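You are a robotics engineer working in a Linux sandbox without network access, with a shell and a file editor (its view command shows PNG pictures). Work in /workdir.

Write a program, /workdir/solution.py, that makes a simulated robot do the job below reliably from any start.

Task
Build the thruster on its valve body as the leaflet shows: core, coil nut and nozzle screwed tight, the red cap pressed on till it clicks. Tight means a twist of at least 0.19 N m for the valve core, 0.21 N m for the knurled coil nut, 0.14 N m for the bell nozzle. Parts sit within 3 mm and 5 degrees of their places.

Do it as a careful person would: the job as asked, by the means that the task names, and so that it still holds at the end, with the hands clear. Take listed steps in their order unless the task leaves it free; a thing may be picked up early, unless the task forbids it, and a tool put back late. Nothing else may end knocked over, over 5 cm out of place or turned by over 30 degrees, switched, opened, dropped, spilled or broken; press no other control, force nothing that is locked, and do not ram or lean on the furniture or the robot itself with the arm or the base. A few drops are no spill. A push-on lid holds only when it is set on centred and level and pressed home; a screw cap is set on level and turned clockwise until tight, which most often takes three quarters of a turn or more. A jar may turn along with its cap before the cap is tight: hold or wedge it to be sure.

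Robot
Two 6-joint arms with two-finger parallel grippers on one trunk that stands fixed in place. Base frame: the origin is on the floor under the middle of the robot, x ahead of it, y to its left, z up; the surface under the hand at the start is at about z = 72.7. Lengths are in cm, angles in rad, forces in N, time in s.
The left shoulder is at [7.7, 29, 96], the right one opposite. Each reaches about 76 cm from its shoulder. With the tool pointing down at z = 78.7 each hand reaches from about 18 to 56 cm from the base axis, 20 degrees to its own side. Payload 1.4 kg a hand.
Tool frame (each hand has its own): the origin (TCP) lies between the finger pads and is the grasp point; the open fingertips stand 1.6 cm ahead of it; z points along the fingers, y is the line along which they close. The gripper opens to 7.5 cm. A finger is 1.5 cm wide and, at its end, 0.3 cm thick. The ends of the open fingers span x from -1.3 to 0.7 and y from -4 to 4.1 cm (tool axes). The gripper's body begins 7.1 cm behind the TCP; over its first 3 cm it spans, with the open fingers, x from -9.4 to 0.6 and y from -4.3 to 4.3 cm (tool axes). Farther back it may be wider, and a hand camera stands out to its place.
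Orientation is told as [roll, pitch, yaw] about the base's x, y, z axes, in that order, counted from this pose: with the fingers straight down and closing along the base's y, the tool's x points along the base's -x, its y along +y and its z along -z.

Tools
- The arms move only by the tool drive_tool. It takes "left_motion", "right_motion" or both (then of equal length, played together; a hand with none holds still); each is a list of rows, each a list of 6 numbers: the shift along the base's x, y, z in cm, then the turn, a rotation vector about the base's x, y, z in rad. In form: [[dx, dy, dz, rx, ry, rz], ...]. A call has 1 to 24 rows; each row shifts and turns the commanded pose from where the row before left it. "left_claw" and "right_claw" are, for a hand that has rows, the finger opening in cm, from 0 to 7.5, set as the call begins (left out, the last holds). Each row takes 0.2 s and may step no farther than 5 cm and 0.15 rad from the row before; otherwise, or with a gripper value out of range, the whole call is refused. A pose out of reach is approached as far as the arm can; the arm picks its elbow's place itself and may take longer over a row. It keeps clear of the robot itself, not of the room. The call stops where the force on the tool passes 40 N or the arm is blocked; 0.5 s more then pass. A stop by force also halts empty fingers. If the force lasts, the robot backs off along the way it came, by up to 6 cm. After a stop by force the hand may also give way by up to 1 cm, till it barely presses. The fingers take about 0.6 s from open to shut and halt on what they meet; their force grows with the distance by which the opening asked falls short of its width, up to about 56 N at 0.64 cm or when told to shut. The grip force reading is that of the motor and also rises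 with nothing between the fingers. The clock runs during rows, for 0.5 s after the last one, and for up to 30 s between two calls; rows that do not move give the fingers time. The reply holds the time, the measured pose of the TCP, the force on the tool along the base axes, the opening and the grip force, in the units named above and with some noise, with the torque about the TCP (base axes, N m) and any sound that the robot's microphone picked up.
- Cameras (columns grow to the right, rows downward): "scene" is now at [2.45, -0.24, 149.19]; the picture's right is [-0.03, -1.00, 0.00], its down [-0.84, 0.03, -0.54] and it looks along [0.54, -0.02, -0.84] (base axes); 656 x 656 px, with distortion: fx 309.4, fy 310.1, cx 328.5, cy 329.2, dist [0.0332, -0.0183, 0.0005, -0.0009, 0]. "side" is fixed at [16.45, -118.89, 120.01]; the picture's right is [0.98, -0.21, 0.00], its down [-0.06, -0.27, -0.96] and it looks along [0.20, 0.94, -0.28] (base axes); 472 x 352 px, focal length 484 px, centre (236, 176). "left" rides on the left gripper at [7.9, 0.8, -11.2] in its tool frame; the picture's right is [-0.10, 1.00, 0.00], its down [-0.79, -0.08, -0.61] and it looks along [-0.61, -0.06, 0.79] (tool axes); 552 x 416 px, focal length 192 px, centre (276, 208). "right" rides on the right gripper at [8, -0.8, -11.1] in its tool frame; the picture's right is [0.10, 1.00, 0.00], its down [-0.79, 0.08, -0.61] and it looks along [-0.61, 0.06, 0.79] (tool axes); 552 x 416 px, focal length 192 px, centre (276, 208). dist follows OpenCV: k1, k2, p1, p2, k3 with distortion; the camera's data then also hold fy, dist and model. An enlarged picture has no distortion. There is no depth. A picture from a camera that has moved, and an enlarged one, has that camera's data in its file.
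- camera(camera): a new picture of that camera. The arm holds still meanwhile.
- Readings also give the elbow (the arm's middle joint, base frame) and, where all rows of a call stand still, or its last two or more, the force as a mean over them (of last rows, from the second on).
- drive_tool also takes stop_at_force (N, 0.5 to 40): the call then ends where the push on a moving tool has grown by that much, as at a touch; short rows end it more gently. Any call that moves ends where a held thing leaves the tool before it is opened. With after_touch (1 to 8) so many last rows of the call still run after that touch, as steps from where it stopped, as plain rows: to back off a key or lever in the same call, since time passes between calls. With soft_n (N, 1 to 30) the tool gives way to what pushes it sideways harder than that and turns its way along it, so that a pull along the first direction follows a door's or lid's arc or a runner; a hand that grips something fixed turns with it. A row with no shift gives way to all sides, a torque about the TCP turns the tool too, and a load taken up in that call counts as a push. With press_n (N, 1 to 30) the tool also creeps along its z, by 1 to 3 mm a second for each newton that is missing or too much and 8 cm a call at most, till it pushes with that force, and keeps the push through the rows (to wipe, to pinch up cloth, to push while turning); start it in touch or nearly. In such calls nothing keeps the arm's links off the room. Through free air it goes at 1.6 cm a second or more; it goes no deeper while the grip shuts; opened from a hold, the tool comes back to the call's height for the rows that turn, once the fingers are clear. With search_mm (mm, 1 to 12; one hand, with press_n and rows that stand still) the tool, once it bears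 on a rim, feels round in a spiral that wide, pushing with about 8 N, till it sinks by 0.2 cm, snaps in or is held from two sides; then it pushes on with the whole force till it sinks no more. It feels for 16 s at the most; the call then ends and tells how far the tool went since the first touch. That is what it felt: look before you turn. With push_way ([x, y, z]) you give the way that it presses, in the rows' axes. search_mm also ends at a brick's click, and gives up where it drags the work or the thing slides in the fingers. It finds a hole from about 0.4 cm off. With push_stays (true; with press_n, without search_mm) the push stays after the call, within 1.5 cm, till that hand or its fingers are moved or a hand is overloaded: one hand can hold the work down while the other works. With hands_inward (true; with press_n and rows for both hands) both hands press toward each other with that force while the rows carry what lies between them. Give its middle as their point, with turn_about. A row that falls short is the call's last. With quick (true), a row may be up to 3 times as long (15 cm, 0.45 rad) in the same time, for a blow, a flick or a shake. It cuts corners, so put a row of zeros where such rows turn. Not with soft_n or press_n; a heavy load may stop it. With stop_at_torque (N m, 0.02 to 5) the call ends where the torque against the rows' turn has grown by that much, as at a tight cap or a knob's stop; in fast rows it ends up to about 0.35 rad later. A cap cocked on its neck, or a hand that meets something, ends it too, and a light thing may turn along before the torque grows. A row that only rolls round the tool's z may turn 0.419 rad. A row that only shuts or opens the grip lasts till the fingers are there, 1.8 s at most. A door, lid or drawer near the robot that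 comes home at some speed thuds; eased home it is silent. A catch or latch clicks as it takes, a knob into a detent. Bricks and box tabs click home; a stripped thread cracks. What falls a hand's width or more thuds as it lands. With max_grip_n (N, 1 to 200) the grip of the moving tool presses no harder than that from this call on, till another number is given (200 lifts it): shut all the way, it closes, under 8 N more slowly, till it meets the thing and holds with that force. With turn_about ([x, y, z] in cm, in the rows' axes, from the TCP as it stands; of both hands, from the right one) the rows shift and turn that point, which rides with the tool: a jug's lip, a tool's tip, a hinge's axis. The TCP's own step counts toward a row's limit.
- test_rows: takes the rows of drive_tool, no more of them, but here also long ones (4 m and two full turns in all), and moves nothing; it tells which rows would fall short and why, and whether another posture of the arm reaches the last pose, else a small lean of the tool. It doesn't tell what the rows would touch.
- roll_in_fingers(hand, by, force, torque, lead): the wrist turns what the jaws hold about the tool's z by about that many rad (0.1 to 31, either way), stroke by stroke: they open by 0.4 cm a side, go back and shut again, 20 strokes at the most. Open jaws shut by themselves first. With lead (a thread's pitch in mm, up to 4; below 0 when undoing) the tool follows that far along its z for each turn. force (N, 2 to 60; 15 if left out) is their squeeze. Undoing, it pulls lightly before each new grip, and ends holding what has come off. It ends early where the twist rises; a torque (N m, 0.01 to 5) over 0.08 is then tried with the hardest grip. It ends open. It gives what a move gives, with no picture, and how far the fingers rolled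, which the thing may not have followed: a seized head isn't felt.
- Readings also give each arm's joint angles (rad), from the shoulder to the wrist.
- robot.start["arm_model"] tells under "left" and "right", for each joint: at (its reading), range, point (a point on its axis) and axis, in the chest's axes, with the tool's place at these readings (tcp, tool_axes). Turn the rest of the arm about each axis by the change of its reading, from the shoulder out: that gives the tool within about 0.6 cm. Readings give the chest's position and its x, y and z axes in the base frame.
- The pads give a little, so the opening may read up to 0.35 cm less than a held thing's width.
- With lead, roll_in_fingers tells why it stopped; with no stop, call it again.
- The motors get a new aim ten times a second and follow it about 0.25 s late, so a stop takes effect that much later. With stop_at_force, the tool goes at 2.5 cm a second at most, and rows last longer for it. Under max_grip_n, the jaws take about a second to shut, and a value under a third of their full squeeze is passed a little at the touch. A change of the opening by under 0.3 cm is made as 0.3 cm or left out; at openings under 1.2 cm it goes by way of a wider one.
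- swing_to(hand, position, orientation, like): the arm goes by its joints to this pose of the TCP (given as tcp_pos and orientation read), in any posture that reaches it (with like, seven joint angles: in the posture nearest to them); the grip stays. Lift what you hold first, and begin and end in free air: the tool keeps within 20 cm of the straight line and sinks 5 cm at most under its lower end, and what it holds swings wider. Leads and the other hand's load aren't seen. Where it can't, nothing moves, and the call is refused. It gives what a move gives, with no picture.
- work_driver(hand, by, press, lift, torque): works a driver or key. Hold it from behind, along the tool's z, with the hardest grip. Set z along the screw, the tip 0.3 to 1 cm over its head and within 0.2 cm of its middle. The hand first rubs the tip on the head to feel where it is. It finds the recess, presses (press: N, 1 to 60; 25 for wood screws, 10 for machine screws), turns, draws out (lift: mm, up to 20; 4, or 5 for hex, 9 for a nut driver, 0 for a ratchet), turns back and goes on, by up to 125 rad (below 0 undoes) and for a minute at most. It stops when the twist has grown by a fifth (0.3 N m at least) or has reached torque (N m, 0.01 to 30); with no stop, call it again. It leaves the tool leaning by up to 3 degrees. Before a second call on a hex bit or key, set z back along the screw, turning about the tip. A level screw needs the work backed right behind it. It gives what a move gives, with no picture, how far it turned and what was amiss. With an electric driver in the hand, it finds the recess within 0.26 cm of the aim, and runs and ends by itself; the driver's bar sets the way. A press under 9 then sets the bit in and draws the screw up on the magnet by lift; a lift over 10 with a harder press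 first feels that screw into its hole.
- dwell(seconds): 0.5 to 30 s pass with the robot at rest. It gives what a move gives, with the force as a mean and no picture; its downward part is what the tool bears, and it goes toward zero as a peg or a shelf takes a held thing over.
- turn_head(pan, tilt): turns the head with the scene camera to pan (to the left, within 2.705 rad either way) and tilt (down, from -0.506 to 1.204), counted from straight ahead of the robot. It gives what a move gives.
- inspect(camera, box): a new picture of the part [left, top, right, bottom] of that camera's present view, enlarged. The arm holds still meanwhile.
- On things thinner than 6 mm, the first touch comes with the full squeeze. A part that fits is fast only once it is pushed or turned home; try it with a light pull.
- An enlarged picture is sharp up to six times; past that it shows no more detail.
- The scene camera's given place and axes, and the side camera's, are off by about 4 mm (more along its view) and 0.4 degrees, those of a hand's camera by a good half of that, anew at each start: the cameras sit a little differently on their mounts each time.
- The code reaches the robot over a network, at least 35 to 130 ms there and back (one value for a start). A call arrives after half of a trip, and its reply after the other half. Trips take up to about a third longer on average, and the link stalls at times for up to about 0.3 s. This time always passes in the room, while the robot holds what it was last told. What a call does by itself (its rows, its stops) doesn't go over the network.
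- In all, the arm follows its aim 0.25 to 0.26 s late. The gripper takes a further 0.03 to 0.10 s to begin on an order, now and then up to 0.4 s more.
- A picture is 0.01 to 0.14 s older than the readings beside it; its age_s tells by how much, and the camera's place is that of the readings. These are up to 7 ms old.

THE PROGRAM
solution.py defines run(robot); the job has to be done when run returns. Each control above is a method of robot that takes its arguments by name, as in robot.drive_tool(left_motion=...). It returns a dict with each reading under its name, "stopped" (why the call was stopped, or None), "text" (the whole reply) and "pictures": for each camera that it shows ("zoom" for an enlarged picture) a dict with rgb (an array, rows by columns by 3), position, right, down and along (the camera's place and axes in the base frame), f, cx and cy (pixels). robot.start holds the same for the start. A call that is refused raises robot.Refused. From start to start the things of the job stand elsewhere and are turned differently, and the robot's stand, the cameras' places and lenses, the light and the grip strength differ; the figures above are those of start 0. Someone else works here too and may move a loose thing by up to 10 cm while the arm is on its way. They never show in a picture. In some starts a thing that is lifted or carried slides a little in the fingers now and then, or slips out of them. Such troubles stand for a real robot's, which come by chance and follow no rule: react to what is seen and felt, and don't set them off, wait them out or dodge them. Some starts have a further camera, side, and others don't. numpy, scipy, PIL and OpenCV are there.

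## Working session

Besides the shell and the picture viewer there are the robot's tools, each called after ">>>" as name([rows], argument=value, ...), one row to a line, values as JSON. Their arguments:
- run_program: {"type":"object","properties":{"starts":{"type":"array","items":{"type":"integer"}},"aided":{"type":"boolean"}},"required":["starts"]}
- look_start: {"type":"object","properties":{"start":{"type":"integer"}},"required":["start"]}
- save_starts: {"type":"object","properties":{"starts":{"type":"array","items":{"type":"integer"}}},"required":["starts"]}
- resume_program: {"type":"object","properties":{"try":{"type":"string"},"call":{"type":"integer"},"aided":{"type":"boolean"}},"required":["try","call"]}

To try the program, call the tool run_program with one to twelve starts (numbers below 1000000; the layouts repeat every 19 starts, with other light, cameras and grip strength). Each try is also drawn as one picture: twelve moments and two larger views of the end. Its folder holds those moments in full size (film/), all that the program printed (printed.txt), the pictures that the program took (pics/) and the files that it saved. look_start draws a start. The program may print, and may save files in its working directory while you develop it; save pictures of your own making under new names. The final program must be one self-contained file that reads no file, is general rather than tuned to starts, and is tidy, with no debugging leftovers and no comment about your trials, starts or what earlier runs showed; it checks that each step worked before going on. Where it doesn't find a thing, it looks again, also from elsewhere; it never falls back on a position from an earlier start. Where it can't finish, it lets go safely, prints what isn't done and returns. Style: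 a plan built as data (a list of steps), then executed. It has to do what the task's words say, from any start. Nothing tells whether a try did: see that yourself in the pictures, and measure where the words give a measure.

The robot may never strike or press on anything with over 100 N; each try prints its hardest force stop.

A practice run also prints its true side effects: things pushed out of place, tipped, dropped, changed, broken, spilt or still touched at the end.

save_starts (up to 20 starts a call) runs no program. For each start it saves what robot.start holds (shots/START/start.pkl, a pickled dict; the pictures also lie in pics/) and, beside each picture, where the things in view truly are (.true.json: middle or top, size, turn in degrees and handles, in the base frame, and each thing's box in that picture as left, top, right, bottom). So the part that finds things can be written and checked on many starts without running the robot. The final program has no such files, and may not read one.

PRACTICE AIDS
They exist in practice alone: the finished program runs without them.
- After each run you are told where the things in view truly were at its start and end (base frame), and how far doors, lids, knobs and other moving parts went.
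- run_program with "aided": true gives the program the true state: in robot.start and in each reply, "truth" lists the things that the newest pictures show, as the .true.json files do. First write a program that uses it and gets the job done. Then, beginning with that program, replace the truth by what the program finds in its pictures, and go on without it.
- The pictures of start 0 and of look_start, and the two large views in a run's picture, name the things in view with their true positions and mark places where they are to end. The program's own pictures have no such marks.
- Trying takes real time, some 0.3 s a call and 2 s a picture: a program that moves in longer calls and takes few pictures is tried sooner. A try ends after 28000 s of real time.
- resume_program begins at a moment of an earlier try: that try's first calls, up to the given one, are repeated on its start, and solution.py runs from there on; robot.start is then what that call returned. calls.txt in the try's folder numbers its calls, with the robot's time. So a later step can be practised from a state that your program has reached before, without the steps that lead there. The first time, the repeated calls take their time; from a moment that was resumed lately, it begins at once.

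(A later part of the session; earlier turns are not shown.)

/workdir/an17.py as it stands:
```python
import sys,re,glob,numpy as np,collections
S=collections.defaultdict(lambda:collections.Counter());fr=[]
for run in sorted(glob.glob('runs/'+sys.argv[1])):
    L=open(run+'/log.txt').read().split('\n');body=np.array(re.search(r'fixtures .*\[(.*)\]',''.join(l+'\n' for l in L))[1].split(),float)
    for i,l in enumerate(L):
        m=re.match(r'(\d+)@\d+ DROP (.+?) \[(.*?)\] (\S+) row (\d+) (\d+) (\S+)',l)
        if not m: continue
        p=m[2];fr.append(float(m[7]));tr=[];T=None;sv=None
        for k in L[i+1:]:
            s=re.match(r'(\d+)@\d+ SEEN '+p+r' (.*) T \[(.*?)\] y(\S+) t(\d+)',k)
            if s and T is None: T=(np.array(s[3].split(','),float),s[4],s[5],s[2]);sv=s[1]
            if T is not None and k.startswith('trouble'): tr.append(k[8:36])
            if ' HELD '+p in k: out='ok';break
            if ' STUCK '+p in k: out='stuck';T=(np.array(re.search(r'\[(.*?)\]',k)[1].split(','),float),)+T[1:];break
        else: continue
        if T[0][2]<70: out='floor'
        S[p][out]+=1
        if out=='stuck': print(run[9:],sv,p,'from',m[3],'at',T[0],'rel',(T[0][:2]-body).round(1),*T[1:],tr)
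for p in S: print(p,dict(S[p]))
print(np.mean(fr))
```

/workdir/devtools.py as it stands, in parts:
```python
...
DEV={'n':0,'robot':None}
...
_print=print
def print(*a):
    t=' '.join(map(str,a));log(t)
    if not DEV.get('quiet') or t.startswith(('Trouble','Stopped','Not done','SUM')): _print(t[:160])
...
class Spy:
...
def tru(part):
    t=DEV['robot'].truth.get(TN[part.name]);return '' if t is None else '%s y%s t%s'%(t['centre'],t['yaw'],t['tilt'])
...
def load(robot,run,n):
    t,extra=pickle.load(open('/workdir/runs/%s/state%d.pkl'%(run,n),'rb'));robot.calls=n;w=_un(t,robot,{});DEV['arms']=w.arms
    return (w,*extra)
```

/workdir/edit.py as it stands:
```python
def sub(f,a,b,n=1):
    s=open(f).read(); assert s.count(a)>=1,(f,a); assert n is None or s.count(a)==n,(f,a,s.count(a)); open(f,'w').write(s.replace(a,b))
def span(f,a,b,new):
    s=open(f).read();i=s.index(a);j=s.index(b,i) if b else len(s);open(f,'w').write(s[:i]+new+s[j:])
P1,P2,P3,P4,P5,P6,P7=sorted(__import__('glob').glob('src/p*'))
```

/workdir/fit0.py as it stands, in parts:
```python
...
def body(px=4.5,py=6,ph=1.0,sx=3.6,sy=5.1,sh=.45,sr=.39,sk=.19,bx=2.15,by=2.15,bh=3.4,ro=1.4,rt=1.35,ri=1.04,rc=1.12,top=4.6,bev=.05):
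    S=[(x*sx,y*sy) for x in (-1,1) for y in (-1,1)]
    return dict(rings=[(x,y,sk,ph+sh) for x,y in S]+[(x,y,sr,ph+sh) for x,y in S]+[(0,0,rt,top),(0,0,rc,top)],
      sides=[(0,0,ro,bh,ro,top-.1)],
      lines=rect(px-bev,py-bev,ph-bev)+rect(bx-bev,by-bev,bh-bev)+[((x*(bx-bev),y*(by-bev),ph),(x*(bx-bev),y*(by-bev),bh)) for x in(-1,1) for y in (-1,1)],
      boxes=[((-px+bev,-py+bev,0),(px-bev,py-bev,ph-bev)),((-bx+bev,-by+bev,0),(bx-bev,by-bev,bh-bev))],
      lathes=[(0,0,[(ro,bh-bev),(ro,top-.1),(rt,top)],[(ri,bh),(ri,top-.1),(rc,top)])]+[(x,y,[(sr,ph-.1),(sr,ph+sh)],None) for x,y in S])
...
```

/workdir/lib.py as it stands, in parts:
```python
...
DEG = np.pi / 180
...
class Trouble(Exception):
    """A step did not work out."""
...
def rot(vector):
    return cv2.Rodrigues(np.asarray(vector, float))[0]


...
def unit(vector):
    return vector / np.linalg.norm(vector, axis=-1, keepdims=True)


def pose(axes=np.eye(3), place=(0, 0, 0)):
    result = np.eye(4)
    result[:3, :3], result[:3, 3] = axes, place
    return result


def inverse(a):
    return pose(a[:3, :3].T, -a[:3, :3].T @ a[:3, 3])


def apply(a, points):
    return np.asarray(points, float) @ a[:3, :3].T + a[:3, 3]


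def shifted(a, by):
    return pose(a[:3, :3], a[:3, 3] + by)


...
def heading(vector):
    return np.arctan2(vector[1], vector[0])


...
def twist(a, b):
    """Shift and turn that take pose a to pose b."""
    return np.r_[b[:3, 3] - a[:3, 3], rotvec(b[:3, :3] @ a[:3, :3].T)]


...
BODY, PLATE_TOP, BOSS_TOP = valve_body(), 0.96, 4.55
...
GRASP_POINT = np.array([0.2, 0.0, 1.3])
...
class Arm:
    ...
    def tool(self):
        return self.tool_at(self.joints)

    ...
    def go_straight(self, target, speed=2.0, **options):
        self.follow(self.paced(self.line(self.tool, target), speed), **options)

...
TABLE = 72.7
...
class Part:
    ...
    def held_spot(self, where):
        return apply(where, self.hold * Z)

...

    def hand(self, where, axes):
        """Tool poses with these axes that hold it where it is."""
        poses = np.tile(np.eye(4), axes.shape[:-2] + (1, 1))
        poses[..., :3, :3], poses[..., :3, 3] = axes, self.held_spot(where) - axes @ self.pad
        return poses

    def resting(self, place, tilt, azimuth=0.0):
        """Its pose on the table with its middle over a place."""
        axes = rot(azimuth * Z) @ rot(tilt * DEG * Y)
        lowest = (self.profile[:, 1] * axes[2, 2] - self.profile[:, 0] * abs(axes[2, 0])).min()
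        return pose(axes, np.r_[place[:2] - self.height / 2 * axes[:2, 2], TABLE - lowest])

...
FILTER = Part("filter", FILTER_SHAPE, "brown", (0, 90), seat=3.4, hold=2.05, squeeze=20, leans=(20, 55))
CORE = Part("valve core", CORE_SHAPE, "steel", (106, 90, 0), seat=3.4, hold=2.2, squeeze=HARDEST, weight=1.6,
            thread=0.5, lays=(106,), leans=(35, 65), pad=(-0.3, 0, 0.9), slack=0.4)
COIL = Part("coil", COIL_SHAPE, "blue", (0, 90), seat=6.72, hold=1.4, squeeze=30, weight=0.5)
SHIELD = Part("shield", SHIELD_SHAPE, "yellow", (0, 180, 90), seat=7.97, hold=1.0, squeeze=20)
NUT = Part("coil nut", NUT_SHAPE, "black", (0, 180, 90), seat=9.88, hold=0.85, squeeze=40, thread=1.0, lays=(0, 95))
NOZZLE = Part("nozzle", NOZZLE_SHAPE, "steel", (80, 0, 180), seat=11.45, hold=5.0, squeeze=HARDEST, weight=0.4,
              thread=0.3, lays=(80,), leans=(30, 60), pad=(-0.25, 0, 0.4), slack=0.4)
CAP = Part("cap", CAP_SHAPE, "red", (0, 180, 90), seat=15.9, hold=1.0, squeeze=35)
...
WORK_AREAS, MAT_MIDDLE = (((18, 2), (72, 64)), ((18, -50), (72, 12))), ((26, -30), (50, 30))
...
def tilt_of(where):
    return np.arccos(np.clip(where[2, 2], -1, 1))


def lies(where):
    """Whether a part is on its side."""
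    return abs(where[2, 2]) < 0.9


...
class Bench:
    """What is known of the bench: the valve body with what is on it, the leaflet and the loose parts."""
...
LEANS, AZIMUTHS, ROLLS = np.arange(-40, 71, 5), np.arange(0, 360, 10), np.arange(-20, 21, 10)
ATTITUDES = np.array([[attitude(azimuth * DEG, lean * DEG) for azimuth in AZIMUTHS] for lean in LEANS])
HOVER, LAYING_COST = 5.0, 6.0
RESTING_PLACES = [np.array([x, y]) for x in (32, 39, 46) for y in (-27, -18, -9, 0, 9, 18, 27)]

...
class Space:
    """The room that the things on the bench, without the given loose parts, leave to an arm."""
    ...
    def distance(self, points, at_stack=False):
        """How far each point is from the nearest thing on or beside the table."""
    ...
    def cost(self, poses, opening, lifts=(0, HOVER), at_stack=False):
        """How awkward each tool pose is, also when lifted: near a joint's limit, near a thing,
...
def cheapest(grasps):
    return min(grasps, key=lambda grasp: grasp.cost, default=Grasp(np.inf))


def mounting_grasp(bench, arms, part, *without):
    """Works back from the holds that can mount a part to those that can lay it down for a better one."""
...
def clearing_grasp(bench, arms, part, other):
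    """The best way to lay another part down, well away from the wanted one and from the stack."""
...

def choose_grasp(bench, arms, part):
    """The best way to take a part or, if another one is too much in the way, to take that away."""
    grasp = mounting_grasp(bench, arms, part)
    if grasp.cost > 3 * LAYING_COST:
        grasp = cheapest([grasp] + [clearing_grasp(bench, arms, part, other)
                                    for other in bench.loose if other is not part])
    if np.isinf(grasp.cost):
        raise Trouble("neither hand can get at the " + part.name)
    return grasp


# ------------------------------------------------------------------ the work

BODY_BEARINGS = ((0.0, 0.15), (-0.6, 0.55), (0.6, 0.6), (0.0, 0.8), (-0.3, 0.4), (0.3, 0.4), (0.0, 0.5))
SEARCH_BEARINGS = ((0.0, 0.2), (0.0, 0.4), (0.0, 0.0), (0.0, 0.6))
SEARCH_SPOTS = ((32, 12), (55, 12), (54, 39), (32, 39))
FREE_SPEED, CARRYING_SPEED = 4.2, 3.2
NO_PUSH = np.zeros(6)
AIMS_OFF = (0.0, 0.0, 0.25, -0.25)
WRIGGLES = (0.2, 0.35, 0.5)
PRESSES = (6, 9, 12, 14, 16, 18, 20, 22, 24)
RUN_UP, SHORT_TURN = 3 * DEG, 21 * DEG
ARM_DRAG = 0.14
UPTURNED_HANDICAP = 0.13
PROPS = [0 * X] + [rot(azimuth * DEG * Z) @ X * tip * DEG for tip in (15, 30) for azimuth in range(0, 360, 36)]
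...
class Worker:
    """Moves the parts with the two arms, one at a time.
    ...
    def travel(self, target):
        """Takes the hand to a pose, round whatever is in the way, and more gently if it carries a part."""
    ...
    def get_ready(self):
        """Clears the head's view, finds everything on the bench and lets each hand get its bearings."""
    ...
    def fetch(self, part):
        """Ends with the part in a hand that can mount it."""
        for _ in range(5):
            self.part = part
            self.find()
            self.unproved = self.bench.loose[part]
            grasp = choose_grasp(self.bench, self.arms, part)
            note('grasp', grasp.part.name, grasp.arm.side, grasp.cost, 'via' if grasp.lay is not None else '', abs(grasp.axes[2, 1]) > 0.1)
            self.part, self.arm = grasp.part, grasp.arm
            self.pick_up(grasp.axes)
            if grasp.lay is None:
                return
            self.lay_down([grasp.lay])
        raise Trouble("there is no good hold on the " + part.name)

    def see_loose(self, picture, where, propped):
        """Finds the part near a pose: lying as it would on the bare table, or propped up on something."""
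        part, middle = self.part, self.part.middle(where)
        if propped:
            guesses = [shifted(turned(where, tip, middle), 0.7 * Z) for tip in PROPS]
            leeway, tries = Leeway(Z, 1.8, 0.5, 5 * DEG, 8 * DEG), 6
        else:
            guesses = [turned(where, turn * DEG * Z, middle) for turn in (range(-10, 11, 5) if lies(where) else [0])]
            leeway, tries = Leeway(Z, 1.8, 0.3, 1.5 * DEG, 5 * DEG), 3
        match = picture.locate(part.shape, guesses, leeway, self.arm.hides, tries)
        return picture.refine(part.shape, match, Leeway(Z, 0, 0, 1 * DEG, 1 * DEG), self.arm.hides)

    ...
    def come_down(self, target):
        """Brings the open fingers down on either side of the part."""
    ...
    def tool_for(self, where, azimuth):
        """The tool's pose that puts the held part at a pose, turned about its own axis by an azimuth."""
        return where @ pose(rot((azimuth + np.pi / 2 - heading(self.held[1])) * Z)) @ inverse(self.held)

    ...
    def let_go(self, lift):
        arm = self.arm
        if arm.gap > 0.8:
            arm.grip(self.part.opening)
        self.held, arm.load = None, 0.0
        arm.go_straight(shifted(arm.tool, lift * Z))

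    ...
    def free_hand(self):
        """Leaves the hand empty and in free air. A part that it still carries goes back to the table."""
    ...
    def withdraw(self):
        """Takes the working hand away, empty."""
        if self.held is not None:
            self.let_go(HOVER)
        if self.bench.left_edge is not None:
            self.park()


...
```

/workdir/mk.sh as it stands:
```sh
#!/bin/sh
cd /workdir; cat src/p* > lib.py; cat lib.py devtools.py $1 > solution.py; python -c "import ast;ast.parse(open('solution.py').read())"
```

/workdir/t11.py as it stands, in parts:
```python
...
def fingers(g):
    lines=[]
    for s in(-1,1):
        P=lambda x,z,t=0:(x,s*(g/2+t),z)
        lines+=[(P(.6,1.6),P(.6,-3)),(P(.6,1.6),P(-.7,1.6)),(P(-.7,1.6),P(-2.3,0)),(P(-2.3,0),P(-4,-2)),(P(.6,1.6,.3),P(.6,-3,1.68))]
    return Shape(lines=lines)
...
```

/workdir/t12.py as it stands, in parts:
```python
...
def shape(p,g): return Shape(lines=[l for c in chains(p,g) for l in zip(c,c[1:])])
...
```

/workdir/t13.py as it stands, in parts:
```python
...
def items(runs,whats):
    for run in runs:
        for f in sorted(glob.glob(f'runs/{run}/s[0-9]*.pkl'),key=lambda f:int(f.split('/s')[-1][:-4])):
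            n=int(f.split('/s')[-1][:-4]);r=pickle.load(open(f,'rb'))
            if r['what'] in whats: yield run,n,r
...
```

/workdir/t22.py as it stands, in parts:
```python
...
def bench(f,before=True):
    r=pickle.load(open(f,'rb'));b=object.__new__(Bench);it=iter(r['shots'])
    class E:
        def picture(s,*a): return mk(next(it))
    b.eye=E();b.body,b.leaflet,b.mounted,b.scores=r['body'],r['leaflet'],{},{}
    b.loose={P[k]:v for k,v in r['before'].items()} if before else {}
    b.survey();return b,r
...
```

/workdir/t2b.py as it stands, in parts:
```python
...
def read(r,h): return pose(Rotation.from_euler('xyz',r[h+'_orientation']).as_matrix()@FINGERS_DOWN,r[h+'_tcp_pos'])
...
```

```bash
cd /workdir && export OMP_NUM_THREADS=1 OPENBLAS_NUM_THREADS=1 && python an17.py '042*' 2>&1 | cut -c1-220 | head -70; python - <<'E'
import json,glob
print(open('/workdir/runs/041_start103/printed.txt').read()[-600:])
E
ls runs/041_start103 runs/041_start103/pics | head -80 | tr '\n' ' '
```

```text
start0 58 shield from 0.29 -6.31 17.24 at [ 32.3 -17.7  75.1] rel [-25.4 -12.1] -135.0 180 [ 57.5 -17.6  73.6] t180 0.76 ['the shield lies the other wa', 'the shield lies the other wa']
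start0 372 nozzle from -1.63 -0.06 20.41 at [37.5 -8.2 74.3] rel [-20.2  -2.6] -70.0 80 [38.1 -7.8 74.4] t80 0.54 ['the shield is no longer wher', 'the shield is no longer wher']
start10 490 filter from -6.64 -0.79 8.60 at [40.6  7.7 74. ] rel [-10.7  -1.3] 20.0 180 none 0.00 ['the filter is not to be seen', 'the filter is not to be seen']
start10 534 cap from -3.47 -0.53 20.62 at [40.2  8.9 74.7] rel [-11.1  -0.1] -135.0 37 [40.1  9.  73.5] t0 0.54 ['the cap is no longer where i', 'the cap is no longer where i']
start10 181 coil nut from 2.96 -5.53 19.82 at [43.2  6.2 74.2] rel [-8.1 -2.8] 35.0 90 [42.6  6.  74.2] t90 0.50 ['the coil nut is no longer wh', 'the coil nut is no longer wh']
start11 616 valve core from -2.67 2.84 12.19 at [18.5  9.9 74.8] rel [-32.9   5.8] -160.0 90 none 0.32 ['the valve core is not to be ', 'the valve core is not to be ']
start11 739 nozzle from -7.00 0.42 22.85 at [59.8 18.5 74.3] rel [ 8.4 14.4] -70.0 81 [59.3 18.8 74.4] t80 0.53 ['neither hand can get at the ', 'neither hand can get at the ']
start12 382 cap from -1.45 3.74 23.22 at [28.5 19.3 73.5] rel [-28.4  10.2] -44.0 180 [30.9 -6.6 73.5] t0 0.73 ['the cap lies the other way r', 'the cap lies the other way r']
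start12 638 nozzle from -3.49 -1.77 21.52 at [57.6  1.6 74.8] rel [ 0.7 -7.5] 6.0 94 none 0.39 ['the nozzle is not to be seen', 'the nozzle is not to be seen']
start15 57 shield from -0.20 -2.05 21.46 at [33.3 18.  75.1] rel [-22.9   9.1] -53.0 180 [ 35.5 -10.9  73.6] t0 0.75 ['the shield lies the other wa', 'the shield lies the other wa']
start15 271 filter from 0.32 2.37 11.93 at [57.  17.6 74. ] rel [0.8 8.7] -119.0 180 none 0.00 ['the filter is not to be seen', 'the filter is not to be seen']
start17 66 shield from 0.24 -2.29 20.78 at [ 53.9 -30.2  74.3] rel [  2.4 -34.2] 143.0 17 [ 53.6 -30.3  73.6] t0 0.47 ['the shield is no longer wher', 'the shield is no longer wher']
start17 234 cap from 0.39 0.59 26.85 at [52.3 -4.1 74. ] rel [ 0.8 -8.1] 126.0 166 [51.9 -4.1 73.5] t180 0.59 ['the cap is no longer where i', 'the cap is no longer where i']
start17 601 filter from -2.80 -5.50 10.53 at [59.3 -7.5 74.3] rel [  7.8 -11.5] 19.0 90 none 0.00 ['the filter is not to be seen', 'the filter is not to be seen']
start18 62 shield from -3.92 -6.50 15.67 at [ 33.9 -25.5  75.1] rel [-17.6 -23. ] -70.0 180 [ 34.5 -22.   73.6] t0 0.70 ['the shield lies the other wa', 'the shield lies the other wa']
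start2 238 cap from 4.16 4.74 22.62 at [47.4 23.7 73.5] rel [-0.  19.6] -43.0 180 [55.1 18.5 73.5] t0 0.72 ['the cap lies the other way r', 'the cap lies the other way r']
start2 294 filter from -1.46 -5.63 12.90 at [14.6  2.8 73.7] rel [-32.8  -1.3] 163.0 90 none 0.00 ['the filter is not to be seen', 'the filter is not to be seen']
start2 653 nozzle from -2.16 0.24 20.54 at [31.7 -4.6 75.4] rel [-15.7  -8.7] -18.0 180 [32.1 -4.5 75.4] t180 0.74 ['neither hand can get at the ', 'neither hand can get at the ']
start3 668 cap from -3.84 0.49 21.76 at [43.   9.9 74.8] rel [-13.9   0.9] 27.0 42 [41.1  9.3 73.5] t0 0.61 ['the cap lies the other way r', 'the cap lies the other way r']
start5 504 valve core from -7.01 2.83 9.13 at [60.6 30.7 74.8] rel [ 8.8 27.2] -163.0 90 none 0.32 ['the valve core is not to be ', 'the valve core is not to be ']
start5 246 shield from 0.97 -1.48 17.86 at [ 39.4 -26.6  75.1] rel [-12.4 -30.1] 178.0 180 [ 41.3 -38.5  73.6] t180 0.62 ['the shield lies the other wa', 'the shield lies the other wa']
start5 302 cap from 2.03 6.88 20.29 at [59.4  7.3 73.5] rel [7.6 3.8] -115.0 180 [58.8  6.8 73.5] t0 0.64 ['the cap lies the other way r', 'neither hand can get at the ']
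start7 74 nozzle from -3.24 -0.35 20.67 at [48.5  3.8 76.4] rel [-3.3 -0.4] -121.0 0 none 0.36 ['the nozzle is not to be seen', 'the nozzle is not to be seen']
start7 427 shield from -0.18 -4.95 17.56 at [52.  -3.8 74.2] rel [ 0.2 -8. ] -19.0 15 [52.2 -3.7 73.6] t0 0.58 ['the shield is no longer wher', 'the shield is not to be seen']
start7 515 valve core from -1.98 -1.29 14.43 at [35.2  4.3 74.3] rel [-16.6   0.1] 178.0 106 [34.8  4.4 74.3] t106 0.48 ['neither hand can get at the ', 'neither hand can get at the ']
start7 606 coil nut from -1.43 -5.71 16.73 at [57.4  2.1 74. ] rel [ 5.6 -2.1] 131.0 152 [38.7  5.6 74.2] t90 0.45 ['neither hand can get at the ', 'the coil nut is not to be se']
start8 56 coil nut from 1.05 -4.26 17.08 at [52.7  4.7 74.4] rel [ 0.7 -4.3] -91.0 0 [53.6  4.7 74.4] t0 0.78 ['the coil nut is no longer wh', 'the coil nut is no longer wh']
start8 517 shield from 2.67 -1.86 20.85 at [ 59.5 -65.1  73.6] rel [  7.5 -74.1] -4.0 180 [35.3  8.8 75.1] t90 0.44 ['the shield is no longer wher', 'the shield is not to be seen']
start8 304 nozzle from -1.22 4.50 21.61 at [47.6 13.  74.8] rel [-4.4  4. ] -80.0 94 [47.8 13.1 75.3] t80 0.43 ['the nozzle is no longer wher', 'the nozzle is not to be seen']
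start8 473 filter from -5.44 -0.15 11.27 at [36.9  9.2 74. ] rel [-15.1   0.2] -142.0 180 none 0.00 ['the filter is not to be seen', 'the filter is not to be seen']
shield {'stuck': 7, 'floor': 3, 'ok': 6}
valve core {'ok': 34, 'stuck': 3, 'floor': 1}
coil {'ok': 22, 'floor': 5}
cap {'ok': 12, 'floor': 4, 'stuck': 6}
coil nut {'ok': 29, 'stuck': 3, 'floor': 2}
nozzle {'stuck': 6, 'ok': 25, 'floor': 1}
filter {'ok': 14, 'stuck': 5, 'floor': 3}
0.4904545454545454
and can get at the filter
Trouble: neither hand can get at the filter
Trouble: neither hand can get at the filter
Trouble: neither hand can get at the filter
Trouble: neither hand can get at the filter
Trouble: neither hand can get at the filter
Trouble: neither hand can get at the filter
Stopped: no attempt has worked
Not done: set the filter into the valve body
Not done: screw the valve core tight
Not done: slide the coil onto the core
Not done: set the shield over the coil
Not done: screw the coil nut tight
Not done: screw the bell nozzle tight
Not done: press the red cap on till it clicks

runs/041_start103: calls.txt drives.pkl film film.png log.txt pics printed.txt s01.jpg s01.pkl s02.jpg s02.pkl s03.jpg s03.pkl s04.jpg s04.pkl s05.jpg s05.pkl s06.jpg s06.pkl s07.jpg s07.pkl s08.jpg s08.pkl s09.jpg s09.pkl s10.jpg s10.pkl s11.jpg s11.pkl s12.jpg s12.pkl s13.jpg s13.pkl s14.jpg s14.pkl s15.jpg s15.pkl s16.jpg s16.pkl s17.jpg s17.pkl s18.jpg s18.pkl s19.jpg s19.pkl s20.jpg s20.pkl solution.py state34.pkl state45.pkl  runs/041_start103/pics: 000_left.json 000_left.png 000_right.json 000_right.png 000_scene.json 000_scene.png 000_side.json 000_side.png 002_zoom.json 002_zoom.png 005_zoom.json 005_zoom.png 006_zoom.json 006_zoom.png 007_zoom.json 007_zoom.png 008_zoom.json 008_zoom.png 009_zoom.json 009_zoom.png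 012_zoom.json 012_zoom.png 013_zoom.json 013_zoom.png 015_zoom.json 015_zoom.png 016_zoom.json 
```

```bash
cd /workdir && export OMP_NUM_THREADS=1 OPENBLAS_NUM_THREADS=1 && rm -rf src_ctx10 && cp -r src src_ctx10 && cat edit.py && cat > /tmp/ed.py <<'E'
from edit import *
sub(P4,'''    def hand(self, where, axes):
        """Tool poses with these axes that hold it where it is."""
        poses = np.tile(np.eye(4), axes.shape[:-2] + (1, 1))
        poses[..., :3, :3], poses[..., :3, 3] = axes, self.held_spot(where) - axes @ self.pad
        return poses
''','''    def hand(self, where, axes):
        """Tool poses with these axes that hold it where it is. If it has fallen over, they reach further round it."""
        fallen = lies(where) and self.rests[0] == 0
        return poses_at(axes, self.held_spot(where) - 0.35 * self.radius * fallen * Z - axes @ self.pad)
''')
sub(P1,'''def inverse(a):''','''def poses_at(axes, places):
    """Like pose, for arrays of axes and places."""
    result = np.tile(np.eye(4), axes.shape[:-2] + (1, 1))
    result[..., :3, :3], result[..., :3, 3] = axes, places
    return result


def inverse(a):''')
sub(P5,'''HOVER, LAYING_COST = 5.0, 6.0
''','''HOVER, SHOVE, LAYING_COST = 5.0, 7.0, 6.0
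''')
sub(P5,'''def choose_grasp(bench, arms, part):
    """The best way to take a part or, if another one is too much in the way, to take that away."""
    grasp = mounting_grasp(bench, arms, part)
    if grasp.cost > 3 * LAYING_COST:
        grasp = cheapest([grasp] + [clearing_grasp(bench, arms, part, other)
                                    for other in bench.loose if other is not part])
    if np.isinf(grasp.cost):
        raise Trouble("neither hand can get at the " + part.name)
    return grasp
''','''def choose_grasp(bench, arms, part):
    """The best way to take a part or, if another one is too much in the way, to take that away."""
    grasp = mounting_grasp(bench, arms, part)
    if grasp.cost < 3 * LAYING_COST:
        return grasp
    return cheapest([grasp] + [clearing_grasp(bench, arms, part, other) for other in bench.loose if other is not part])


def shoves(bench, arm, part):
    """Yields (cost, first tool pose, shift) for the ways to push a part into the open with shut fingers."""
    where, beside, around = bench.loose[part], Space(bench, arm), Space(bench, arm, part)
    middle, hull = part.middle(where), apply(where, part.shape.hull())
    upper = np.r_[middle[:2], max(middle[2], hull[:, 2].max() - 1.5)]
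    for azimuth in range(0, 360, 15):
        way = rot(azimuth * DEG * Z) @ X
        marks = np.outer(np.linspace(0, SHOVE, 6), way)
        room = around.distance(middle + 0.8 * marks)
        if room.min() < min(room[0], part.radius) - 0.35:
            continue
        poses = poses_at(ATTITUDES, upper + (((hull - middle) @ way).min() - 1.2) * way - ATTITUDES @ GRASP_POINT)
        costs = np.max([beside.cost(poses, 0)] + [around.cost(pose(place=mark) @ poses, 0) for mark in marks[1:]], 0)
        inward = way[:2] @ unit(np.mean(MAT_MIDDLE, axis=0) - middle[:2])
        yield np.sqrt(costs.min()) - min(room[-1], 5) - 2 * inward, poses.reshape(-1, 4, 4)[costs.argmin()], marks[-1]
''')
sub(P6,'''            grasp = choose_grasp(self.bench, self.arms, part)
''','''            grasp = choose_grasp(self.bench, self.arms, part)
            if np.isinf(grasp.cost):
                self.shove()
                raise Trouble("neither hand could get at the " + part.name)
''')
sub(P6,'''    def see_loose(self''','''    def shove(self):
        """Pushes the part away from whatever keeps the fingers from it, if there is a way to."""
        ways = [(*way, arm) for arm in self.arms for way in shoves(self.bench, arm, self.part) if np.isfinite(way[0])]
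        if ways:
            _, start, shift, self.arm = min(ways, key=lambda way: way[0])
            note('shove', self.arm.side, _, shift, start[:3, 2], self.part.middle(self.bench.loose[self.part]))
            self.arm.claw = 0.0
            self.travel(shifted(start, HOVER * Z))
            self.come_down(start)
            self.arm.go_straight(shifted(start, shift), 1.0, push=NO_PUSH)
            note('shoved', twist(shifted(start, shift), self.arm.tool)[:3], self.arm.reply[self.arm.side + '_ft_force'])

    def see_loose(self''')
E
PYTHONPATH=$PYTHONPATH:. python /tmp/ed.py && ./mk.sh e14.py && cat > t45.py <<'E'
exec(open('lib.py').read());exec(open('devtools.py').read())
note=lambda *a,**k:None
import time
class R: pass
w,=load(R(),'043_start119',35);b=w.bench
b.loose={}
B=b.body[:2,3];L=b.leaflet[:2,3]
cases=[(FILTER,B+(-3.2,0),90,90,1),(FILTER,B+(0,3.2),90,0,1),(FILTER,B+(0,-3.2),90,0,1),(FILTER,B+(3.3,2.2),90,0,1),(FILTER,B+(-3.2,0),0,0,1),(FILTER,B+(3.3,2.),0,0,1),
(FILTER,B+(-5.5,0),90,90,0),(FILTER,B+(5.5,0),90,90,0),(FILTER,L+(-.7,0),90,90,0),(FILTER,L+(-.7,10),90,90,0),(FILTER,L+(-1.4,10),90,0,0),(FILTER,np.array([19,7.4]),90,74,0),
(COIL,L+(-1.3,5),90,90,0),(COIL,B+(0,4.2),90,0,1),(COIL,B+(0,4.2),0,0,1),(COIL,B+(6.5,0),90,90,0),(NOZZLE,L+(-2,5),80,90,0),(NOZZLE,np.array([32,-4]),180,0,0),(CORE,L+(-1.8,15),106,90,0),(CAP,L+(-2.4,-7),180,0,0),(NUT,B+(0,3.8),0,0,1),(SHIELD,L+(-2.5,-7),0,0,0)]
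for P,at,t,az,pl in cases:
    b.loose={P:shifted(P.resting(at,t,az*DEG),pl*PLATE_TOP*Z)}
    g=choose_grasp(b,w.arms,P);t0=time.time()
    ways=[(*x,a) for a in w.arms for x in shoves(b,a,P) if np.isfinite(x[0])];s=''
    if ways:
        c,st,sh,a=min(ways,key=lambda x:x[0]);s='%s %.1f dir %.0f z %s n=%d'%(a.side,c,heading(sh)/DEG,st[:3,2].round(2),len(ways))
    _print(P.name,(at-B).round(1),t,az,'grasp %.1f'%g.cost,'shove',s,'%.1fs'%(time.time()-t0))
E
python t45.py
```

```text
def sub(f,a,b,n=1):
    s=open(f).read(); assert s.count(a)>=1,(f,a); assert n is None or s.count(a)==n,(f,a,s.count(a)); open(f,'w').write(s.replace(a,b))
def span(f,a,b,new):
    s=open(f).read();i=s.index(a);j=s.index(b,i) if b else len(s);open(f,'w').write(s[:i]+new+s[j:])
P1,P2,P3,P4,P5,P6,P7=sorted(__import__('glob').glob('src/p*'))
filter [-3.2  0. ] 90 90 grasp inf shove left 2.1 dir 90 z [ 0.26  0.22 -0.94] n=4 2.9s
filter [0.  3.2] 90 0 grasp inf shove left -1.4 dir 180 z [-0.06 -0.34 -0.94] n=2 2.3s
filter [ 0.  -3.2] 90 0 grasp inf shove right 1.5 dir 180 z [ 0.    0.82 -0.57] n=3 2.2s
filter [3.3 2.2] 90 0 grasp inf shove  1.5s
filter [-3.2  0. ] 0 0 grasp 9.9 shove left 1.8 dir 90 z [ 0.2   0.17 -0.97] n=4 3.2s
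filter [3.3 2. ] 0 0 grasp 9.4 shove  1.4s
filter [-5.5  0. ] 90 90 grasp inf shove left -1.8 dir -105 z [ 0.42 -0.07 -0.91] n=9 3.7s
filter [5.5 0. ] 90 90 grasp inf shove  0.9s
filter [9.6 9.5] 90 90 grasp inf shove left 1.9 dir -90 z [ 0.66 -0.38 -0.64] n=2 1.0s
filter [ 9.6 19.5] 90 90 grasp inf shove left 2.0 dir -90 z [ 0.77  0.   -0.64] n=2 1.0s
filter [ 8.9 19.5] 90 0 grasp inf shove left -1.5 dir -105 z [ 0.49 -0.59 -0.64] n=4 1.3s
filter [-33.8   2.8] 90 74 grasp inf shove  6.6s
coil [ 9.  14.5] 90 90 grasp inf shove left -0.4 dir 105 z [ 0.61  0.35 -0.71] n=1 1.0s
coil [0.  4.2] 90 0 grasp inf shove right -1.1 dir 150 z [ 0.32  0.56 -0.77] n=8 2.3s
coil [0.  4.2] 0 0 grasp 1.1 shove left 6.0 dir 30 z [-0.07 -0.06 -1.  ] n=1 1.5s
coil [6.5 0. ] 90 90 grasp inf shove left -0.1 dir 75 z [ 0.63 -0.11 -0.77] n=4 0.4s
nozzle [ 8.3 14.5] 80 90 grasp inf shove left -2.3 dir 120 z [ 0.82  0.   -0.57] n=4 1.1s
nozzle [-20.8  -8.6] 180 0 grasp inf shove right -6.1 dir 30 z [-0.09  0.24 -0.97] n=48 13.8s
valve core [ 8.5 24.5] 106 90 grasp inf shove left -4.3 dir -105 z [ 0.82  0.   -0.57] n=5 1.1s
cap [7.9 2.5] 180 0 grasp inf shove left -1.3 dir -90 z [ 0.56 -0.1  -0.82] n=5 0.3s
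coil nut [0.  3.8] 0 0 grasp 2.0 shove left -1.5 dir 180 z [-0.12 -0.7  -0.71] n=5 2.4s
shield [7.8 2.5] 0 0 grasp 0.9 shove left -1.5 dir -90 z [ 0.63 -0.11 -0.77] n=4 0.2s
```

```bash
cd /workdir && export OMP_NUM_THREADS=1 OPENBLAS_NUM_THREADS=1 && cat > /tmp/ed.py <<'E'
from edit import *
span(P5,'def shoves(',None,'''def shoves(bench, arm, part):
    """Yields (cost, first tool pose, shift) for the ways to push a part into the open with shut fingers."""
    where, beside, around = bench.loose[part], Space(bench, arm), Space(bench, arm, part)
    middle, hull, axes = part.middle(where), apply(where, part.shape.hull()), ATTITUDES[::2].reshape(-1, 3, 3)
    upper = np.r_[middle[:2], max(middle[2], hull[:, 2].max() - 1.5)]
    for azimuth, higher in itertools.product(range(0, 360, 15), (0.0, 0.7)):
        way = rot(azimuth * DEG * Z) @ X
        marks = np.outer(np.linspace(0, SHOVE, 5), way)
        room = around.distance(middle + 0.8 * marks)
        if room.min() < min(room[0], part.radius) - 0.35:
            continue
        behind = upper + higher * Z + (((hull - middle) @ way).min() - 1.2) * way
        poses = poses_at(axes, behind - axes @ GRASP_POINT)
        costs = np.max([beside.cost(poses, 0)] + [around.cost(pose(place=mark) @ poses, 0) for mark in marks[1:]], 0)
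        gain = min(room[-1], 5) + 2 * way[:2] @ unit(np.mean(MAT_MIDDLE, axis=0) - middle[:2])
        yield np.sqrt(costs.min()) + 2 * higher - gain, poses[costs.argmin()], marks[-1]
''')
sub(P5,'HOVER, SHOVE, LAYING_COST = 5.0, 7.0, 6.0','HOVER, SHOVE, LAYING_COST = 5.0, 6.0, 6.0')
E
PYTHONPATH=$PYTHONPATH:. python /tmp/ed.py && ./mk.sh e14.py && sed -i "s/'%s %.1f dir %.0f z %s n=%d'%(a.side,c,heading(sh)\/DEG,st\[:3,2\].round(2),len(ways))/'%s %.1f dir %.0f z %s h %.1f n=%d'%(a.side,c,heading(sh)\/DEG,st[:3,2].round(2),apply(st,GRASP_POINT)[2]-TABLE,len(ways))/" t45.py && python t45.py
```

```text
filter [-3.2  0. ] 90 90 grasp inf shove right 2.1 dir -90 z [ 0.09  0.49 -0.87] h 2.7 n=9 2.9s
filter [0.  3.2] 90 0 grasp inf shove left -1.0 dir 180 z [-0.06 -0.34 -0.94] h 2.0 n=8 2.4s
filter [ 0.  -3.2] 90 0 grasp inf shove left 0.3 dir 180 z [ 0.49  0.09 -0.87] h 2.7 n=7 2.1s
filter [3.3 2.2] 90 0 grasp inf shove left 3.1 dir 135 z [ 0.38 -0.32 -0.87] h 2.7 n=2 1.6s
filter [-3.2  0. ] 0 0 grasp 9.9 shove left 1.9 dir 90 z [ 0.22  0.26 -0.94] h 2.3 n=11 2.9s
filter [3.3 2. ] 0 0 grasp 9.4 shove left 4.5 dir 135 z [ 0.5   0.   -0.87] h 3.0 n=2 1.4s
filter [-5.5  0. ] 90 90 grasp inf shove left -3.5 dir -135 z [-0.   -0.5  -0.87] h 1.7 n=31 3.2s
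filter [5.5 0. ] 90 90 grasp inf shove left 3.9 dir -75 z [-0.   -0.77 -0.64] h 1.7 n=2 1.1s
filter [9.6 9.5] 90 90 grasp inf shove left 1.2 dir -90 z [ 0.66 -0.38 -0.64] h 1.7 n=4 1.1s
filter [ 9.6 19.5] 90 90 grasp inf shove left 0.9 dir -90 z [ 0.66 -0.38 -0.64] h 1.7 n=4 1.1s
filter [ 8.9 19.5] 90 0 grasp inf shove left -1.4 dir -105 z [ 0.49 -0.59 -0.64] h 1.7 n=8 1.2s
filter [-33.8   2.8] 90 74 grasp inf shove  5.7s
coil [ 9.  14.5] 90 90 grasp inf shove left -2.3 dir -120 z [ 0.49 -0.59 -0.64] h 3.2 n=6 1.1s
coil [0.  4.2] 90 0 grasp inf shove right -0.7 dir 150 z [ 0.32  0.56 -0.77] h 3.5 n=25 2.3s
coil [0.  4.2] 0 0 grasp 1.1 shove left 1.7 dir 150 z [ 0.3  -0.17 -0.94] h 3.1 n=4 1.7s
coil [6.5 0. ] 90 90 grasp inf shove left -0.2 dir 75 z [ 0.63 -0.11 -0.77] h 2.5 n=15 0.6s
nozzle [ 8.3 14.5] 80 90 grasp inf shove left -3.3 dir -120 z [ 0.49 -0.59 -0.64] h 3.2 n=11 1.2s
nozzle [-20.8  -8.6] 180 0 grasp inf shove right -6.1 dir 30 z [-0.06  0.16 -0.98] h 4.0 n=96 9.1s
valve core [ 8.5 24.5] 106 90 grasp inf shove left -4.1 dir -105 z [ 0.49  0.59 -0.64] h 3.4 n=12 1.1s
cap [7.9 2.5] 180 0 grasp inf shove left -1.4 dir -105 z [ 0.47 -0.17 -0.87] h 0.8 n=11 0.4s
coil nut [0.  3.8] 0 0 grasp 2.0 shove left -1.1 dir 180 z [-0.13 -0.75 -0.64] h 1.6 n=11 1.9s
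shield [7.8 2.5] 0 0 grasp 0.9 shove left -1.5 dir -90 z [ 0.63 -0.11 -0.77] h 1.0 n=11 0.4s
```

```bash
cd /workdir && export OMP_NUM_THREADS=1 OPENBLAS_NUM_THREADS=1 && cat > e21.py <<'E'
DEV['quiet']=True
def run(robot):
    robot=Spy(robot);w=Worker(robot);DEV['arms']=w.arms
    DEV['ctx']=lambda:dict(part=w.part and w.part.name,mounted={},body=w.bench.body,truth=dict(robot.truth),stack=w.stack,held=w.held,height=w.height)
    rng=np.random.default_rng(int(abs(robot.start['left_tcp_pos'][0]*1000)))
    w.get_ready()
    survey=Bench.survey
    def spy_survey(self):
        before={p.name:x for p,x in self.loose.items()};shots=[];pic=self.eye.picture
        def keep(*a):
            p=pic(*a);shots.append(dict(png=cv2.imencode('.png',p.rgb)[1],f=p.focal,c=p.centre,pose=p.pose));return p
        self.eye.picture=keep
        try: survey(self)
        finally: del self.eye.picture
        pickle.dump(dict(shots=shots,before=before,truth=dict(robot.truth),body=self.body,leaflet=self.leaflet,part=w.part.name),open('survey%d.pkl'%robot.calls,'wb'))
        p=w.part;x=self.loose.get(p)
        note('SEEN',p.name,'none' if x is None else '%s t%.0f'%(apply(x,p.height/2*Z).round(1),tilt_of(x)/DEG),self.scores[p].quality,'T',tru(p))
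    Bench.survey=spy_survey
    def drop():
        arm,part,b=w.arm,w.part,w.bench
        sp=Space(b,arm)
        for k in range(300):
            if part in (CAP,SHIELD): at=np.array([rng.uniform(34,46),rng.uniform(-25,25),TABLE+9]);tilt=rng.uniform(80,130)
            else:
                tilt=rng.uniform(55,90);r=part.radius;u=rng.random();s=rng.choice([-1,1])
                if u<.35: at=apply(b.body,[(-2.3-r,rng.uniform(-2,2),3.6+r),(rng.uniform(-2,3),s*(2.3+r),3.6+r)][rng.integers(2)])
                elif u<.7: at=apply(b.body,[(s*(4.7+r),rng.uniform(-4,4),2+r),(rng.uniform(-3,3),s*(6.2+r),2+r)][rng.integers(2)])
                else: at=apply(b.leaflet,(-.2*r,rng.uniform(-19,19),2.2+r))
            axes=rot(rng.uniform(0,6.28)*Z)@rot(tilt*DEG*Y);x=pose(axes,at-axes[:,2]*part.height/2)
            if part in (CAP,SHIELD) and sp.distance(np.r_[at[:2],TABLE+1][None])[0]<6: continue
            hull=apply(x,part.shape.hull())
            if sp.distance(hull).min()<.35 or hull[:,2].min()<TABLE+.4: continue
            T=np.array([w.tool_for(x,a*DEG) for a in AZIMUTHS]);c=sp.cost(T,part.opening)
            if c.min()<12: break
        else: w.free_hand();return
        w.travel(shifted(T[c.argmin()],4*Z));arm.go_straight(T[c.argmin()]);x=arm.tool@w.held
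        note('DROP',part.name,part.middle(x)-b.body[:3,3],tilt_of(x)/DEG,'row',0,0,0)
        w.let_go(4)
    def attempt(part,n=8):
        for k in range(n):
            w.part,w.height=part,None
            try:
                w.fetch(part);note('HELD',part.name,tilt_of(w.arm.tool@w.held)/DEG,'T',tru(part));drop();return True
            except Trouble as t:
                print('trouble',t);w.height=None;w.free_hand()
                if 'not to be seen' in str(t) and k>0: return
            except robot.Refused as t: print('Stopped',t)
    first=[FILTER,CAP,SHIELD,COIL,FILTER,NOZZLE]
    queue=[first[i] for i in rng.permutation(6)];dead=set()
    while queue and robot.time<1000:
        part=queue.pop(0)
        if part in dead: continue
        if attempt(part) and attempt(part): queue.append(part)
        else: note('STUCK',part.name,tru(part));dead.add(part)
    w.withdraw()
E
./mk.sh e21.py
```

```text
(no output)
```

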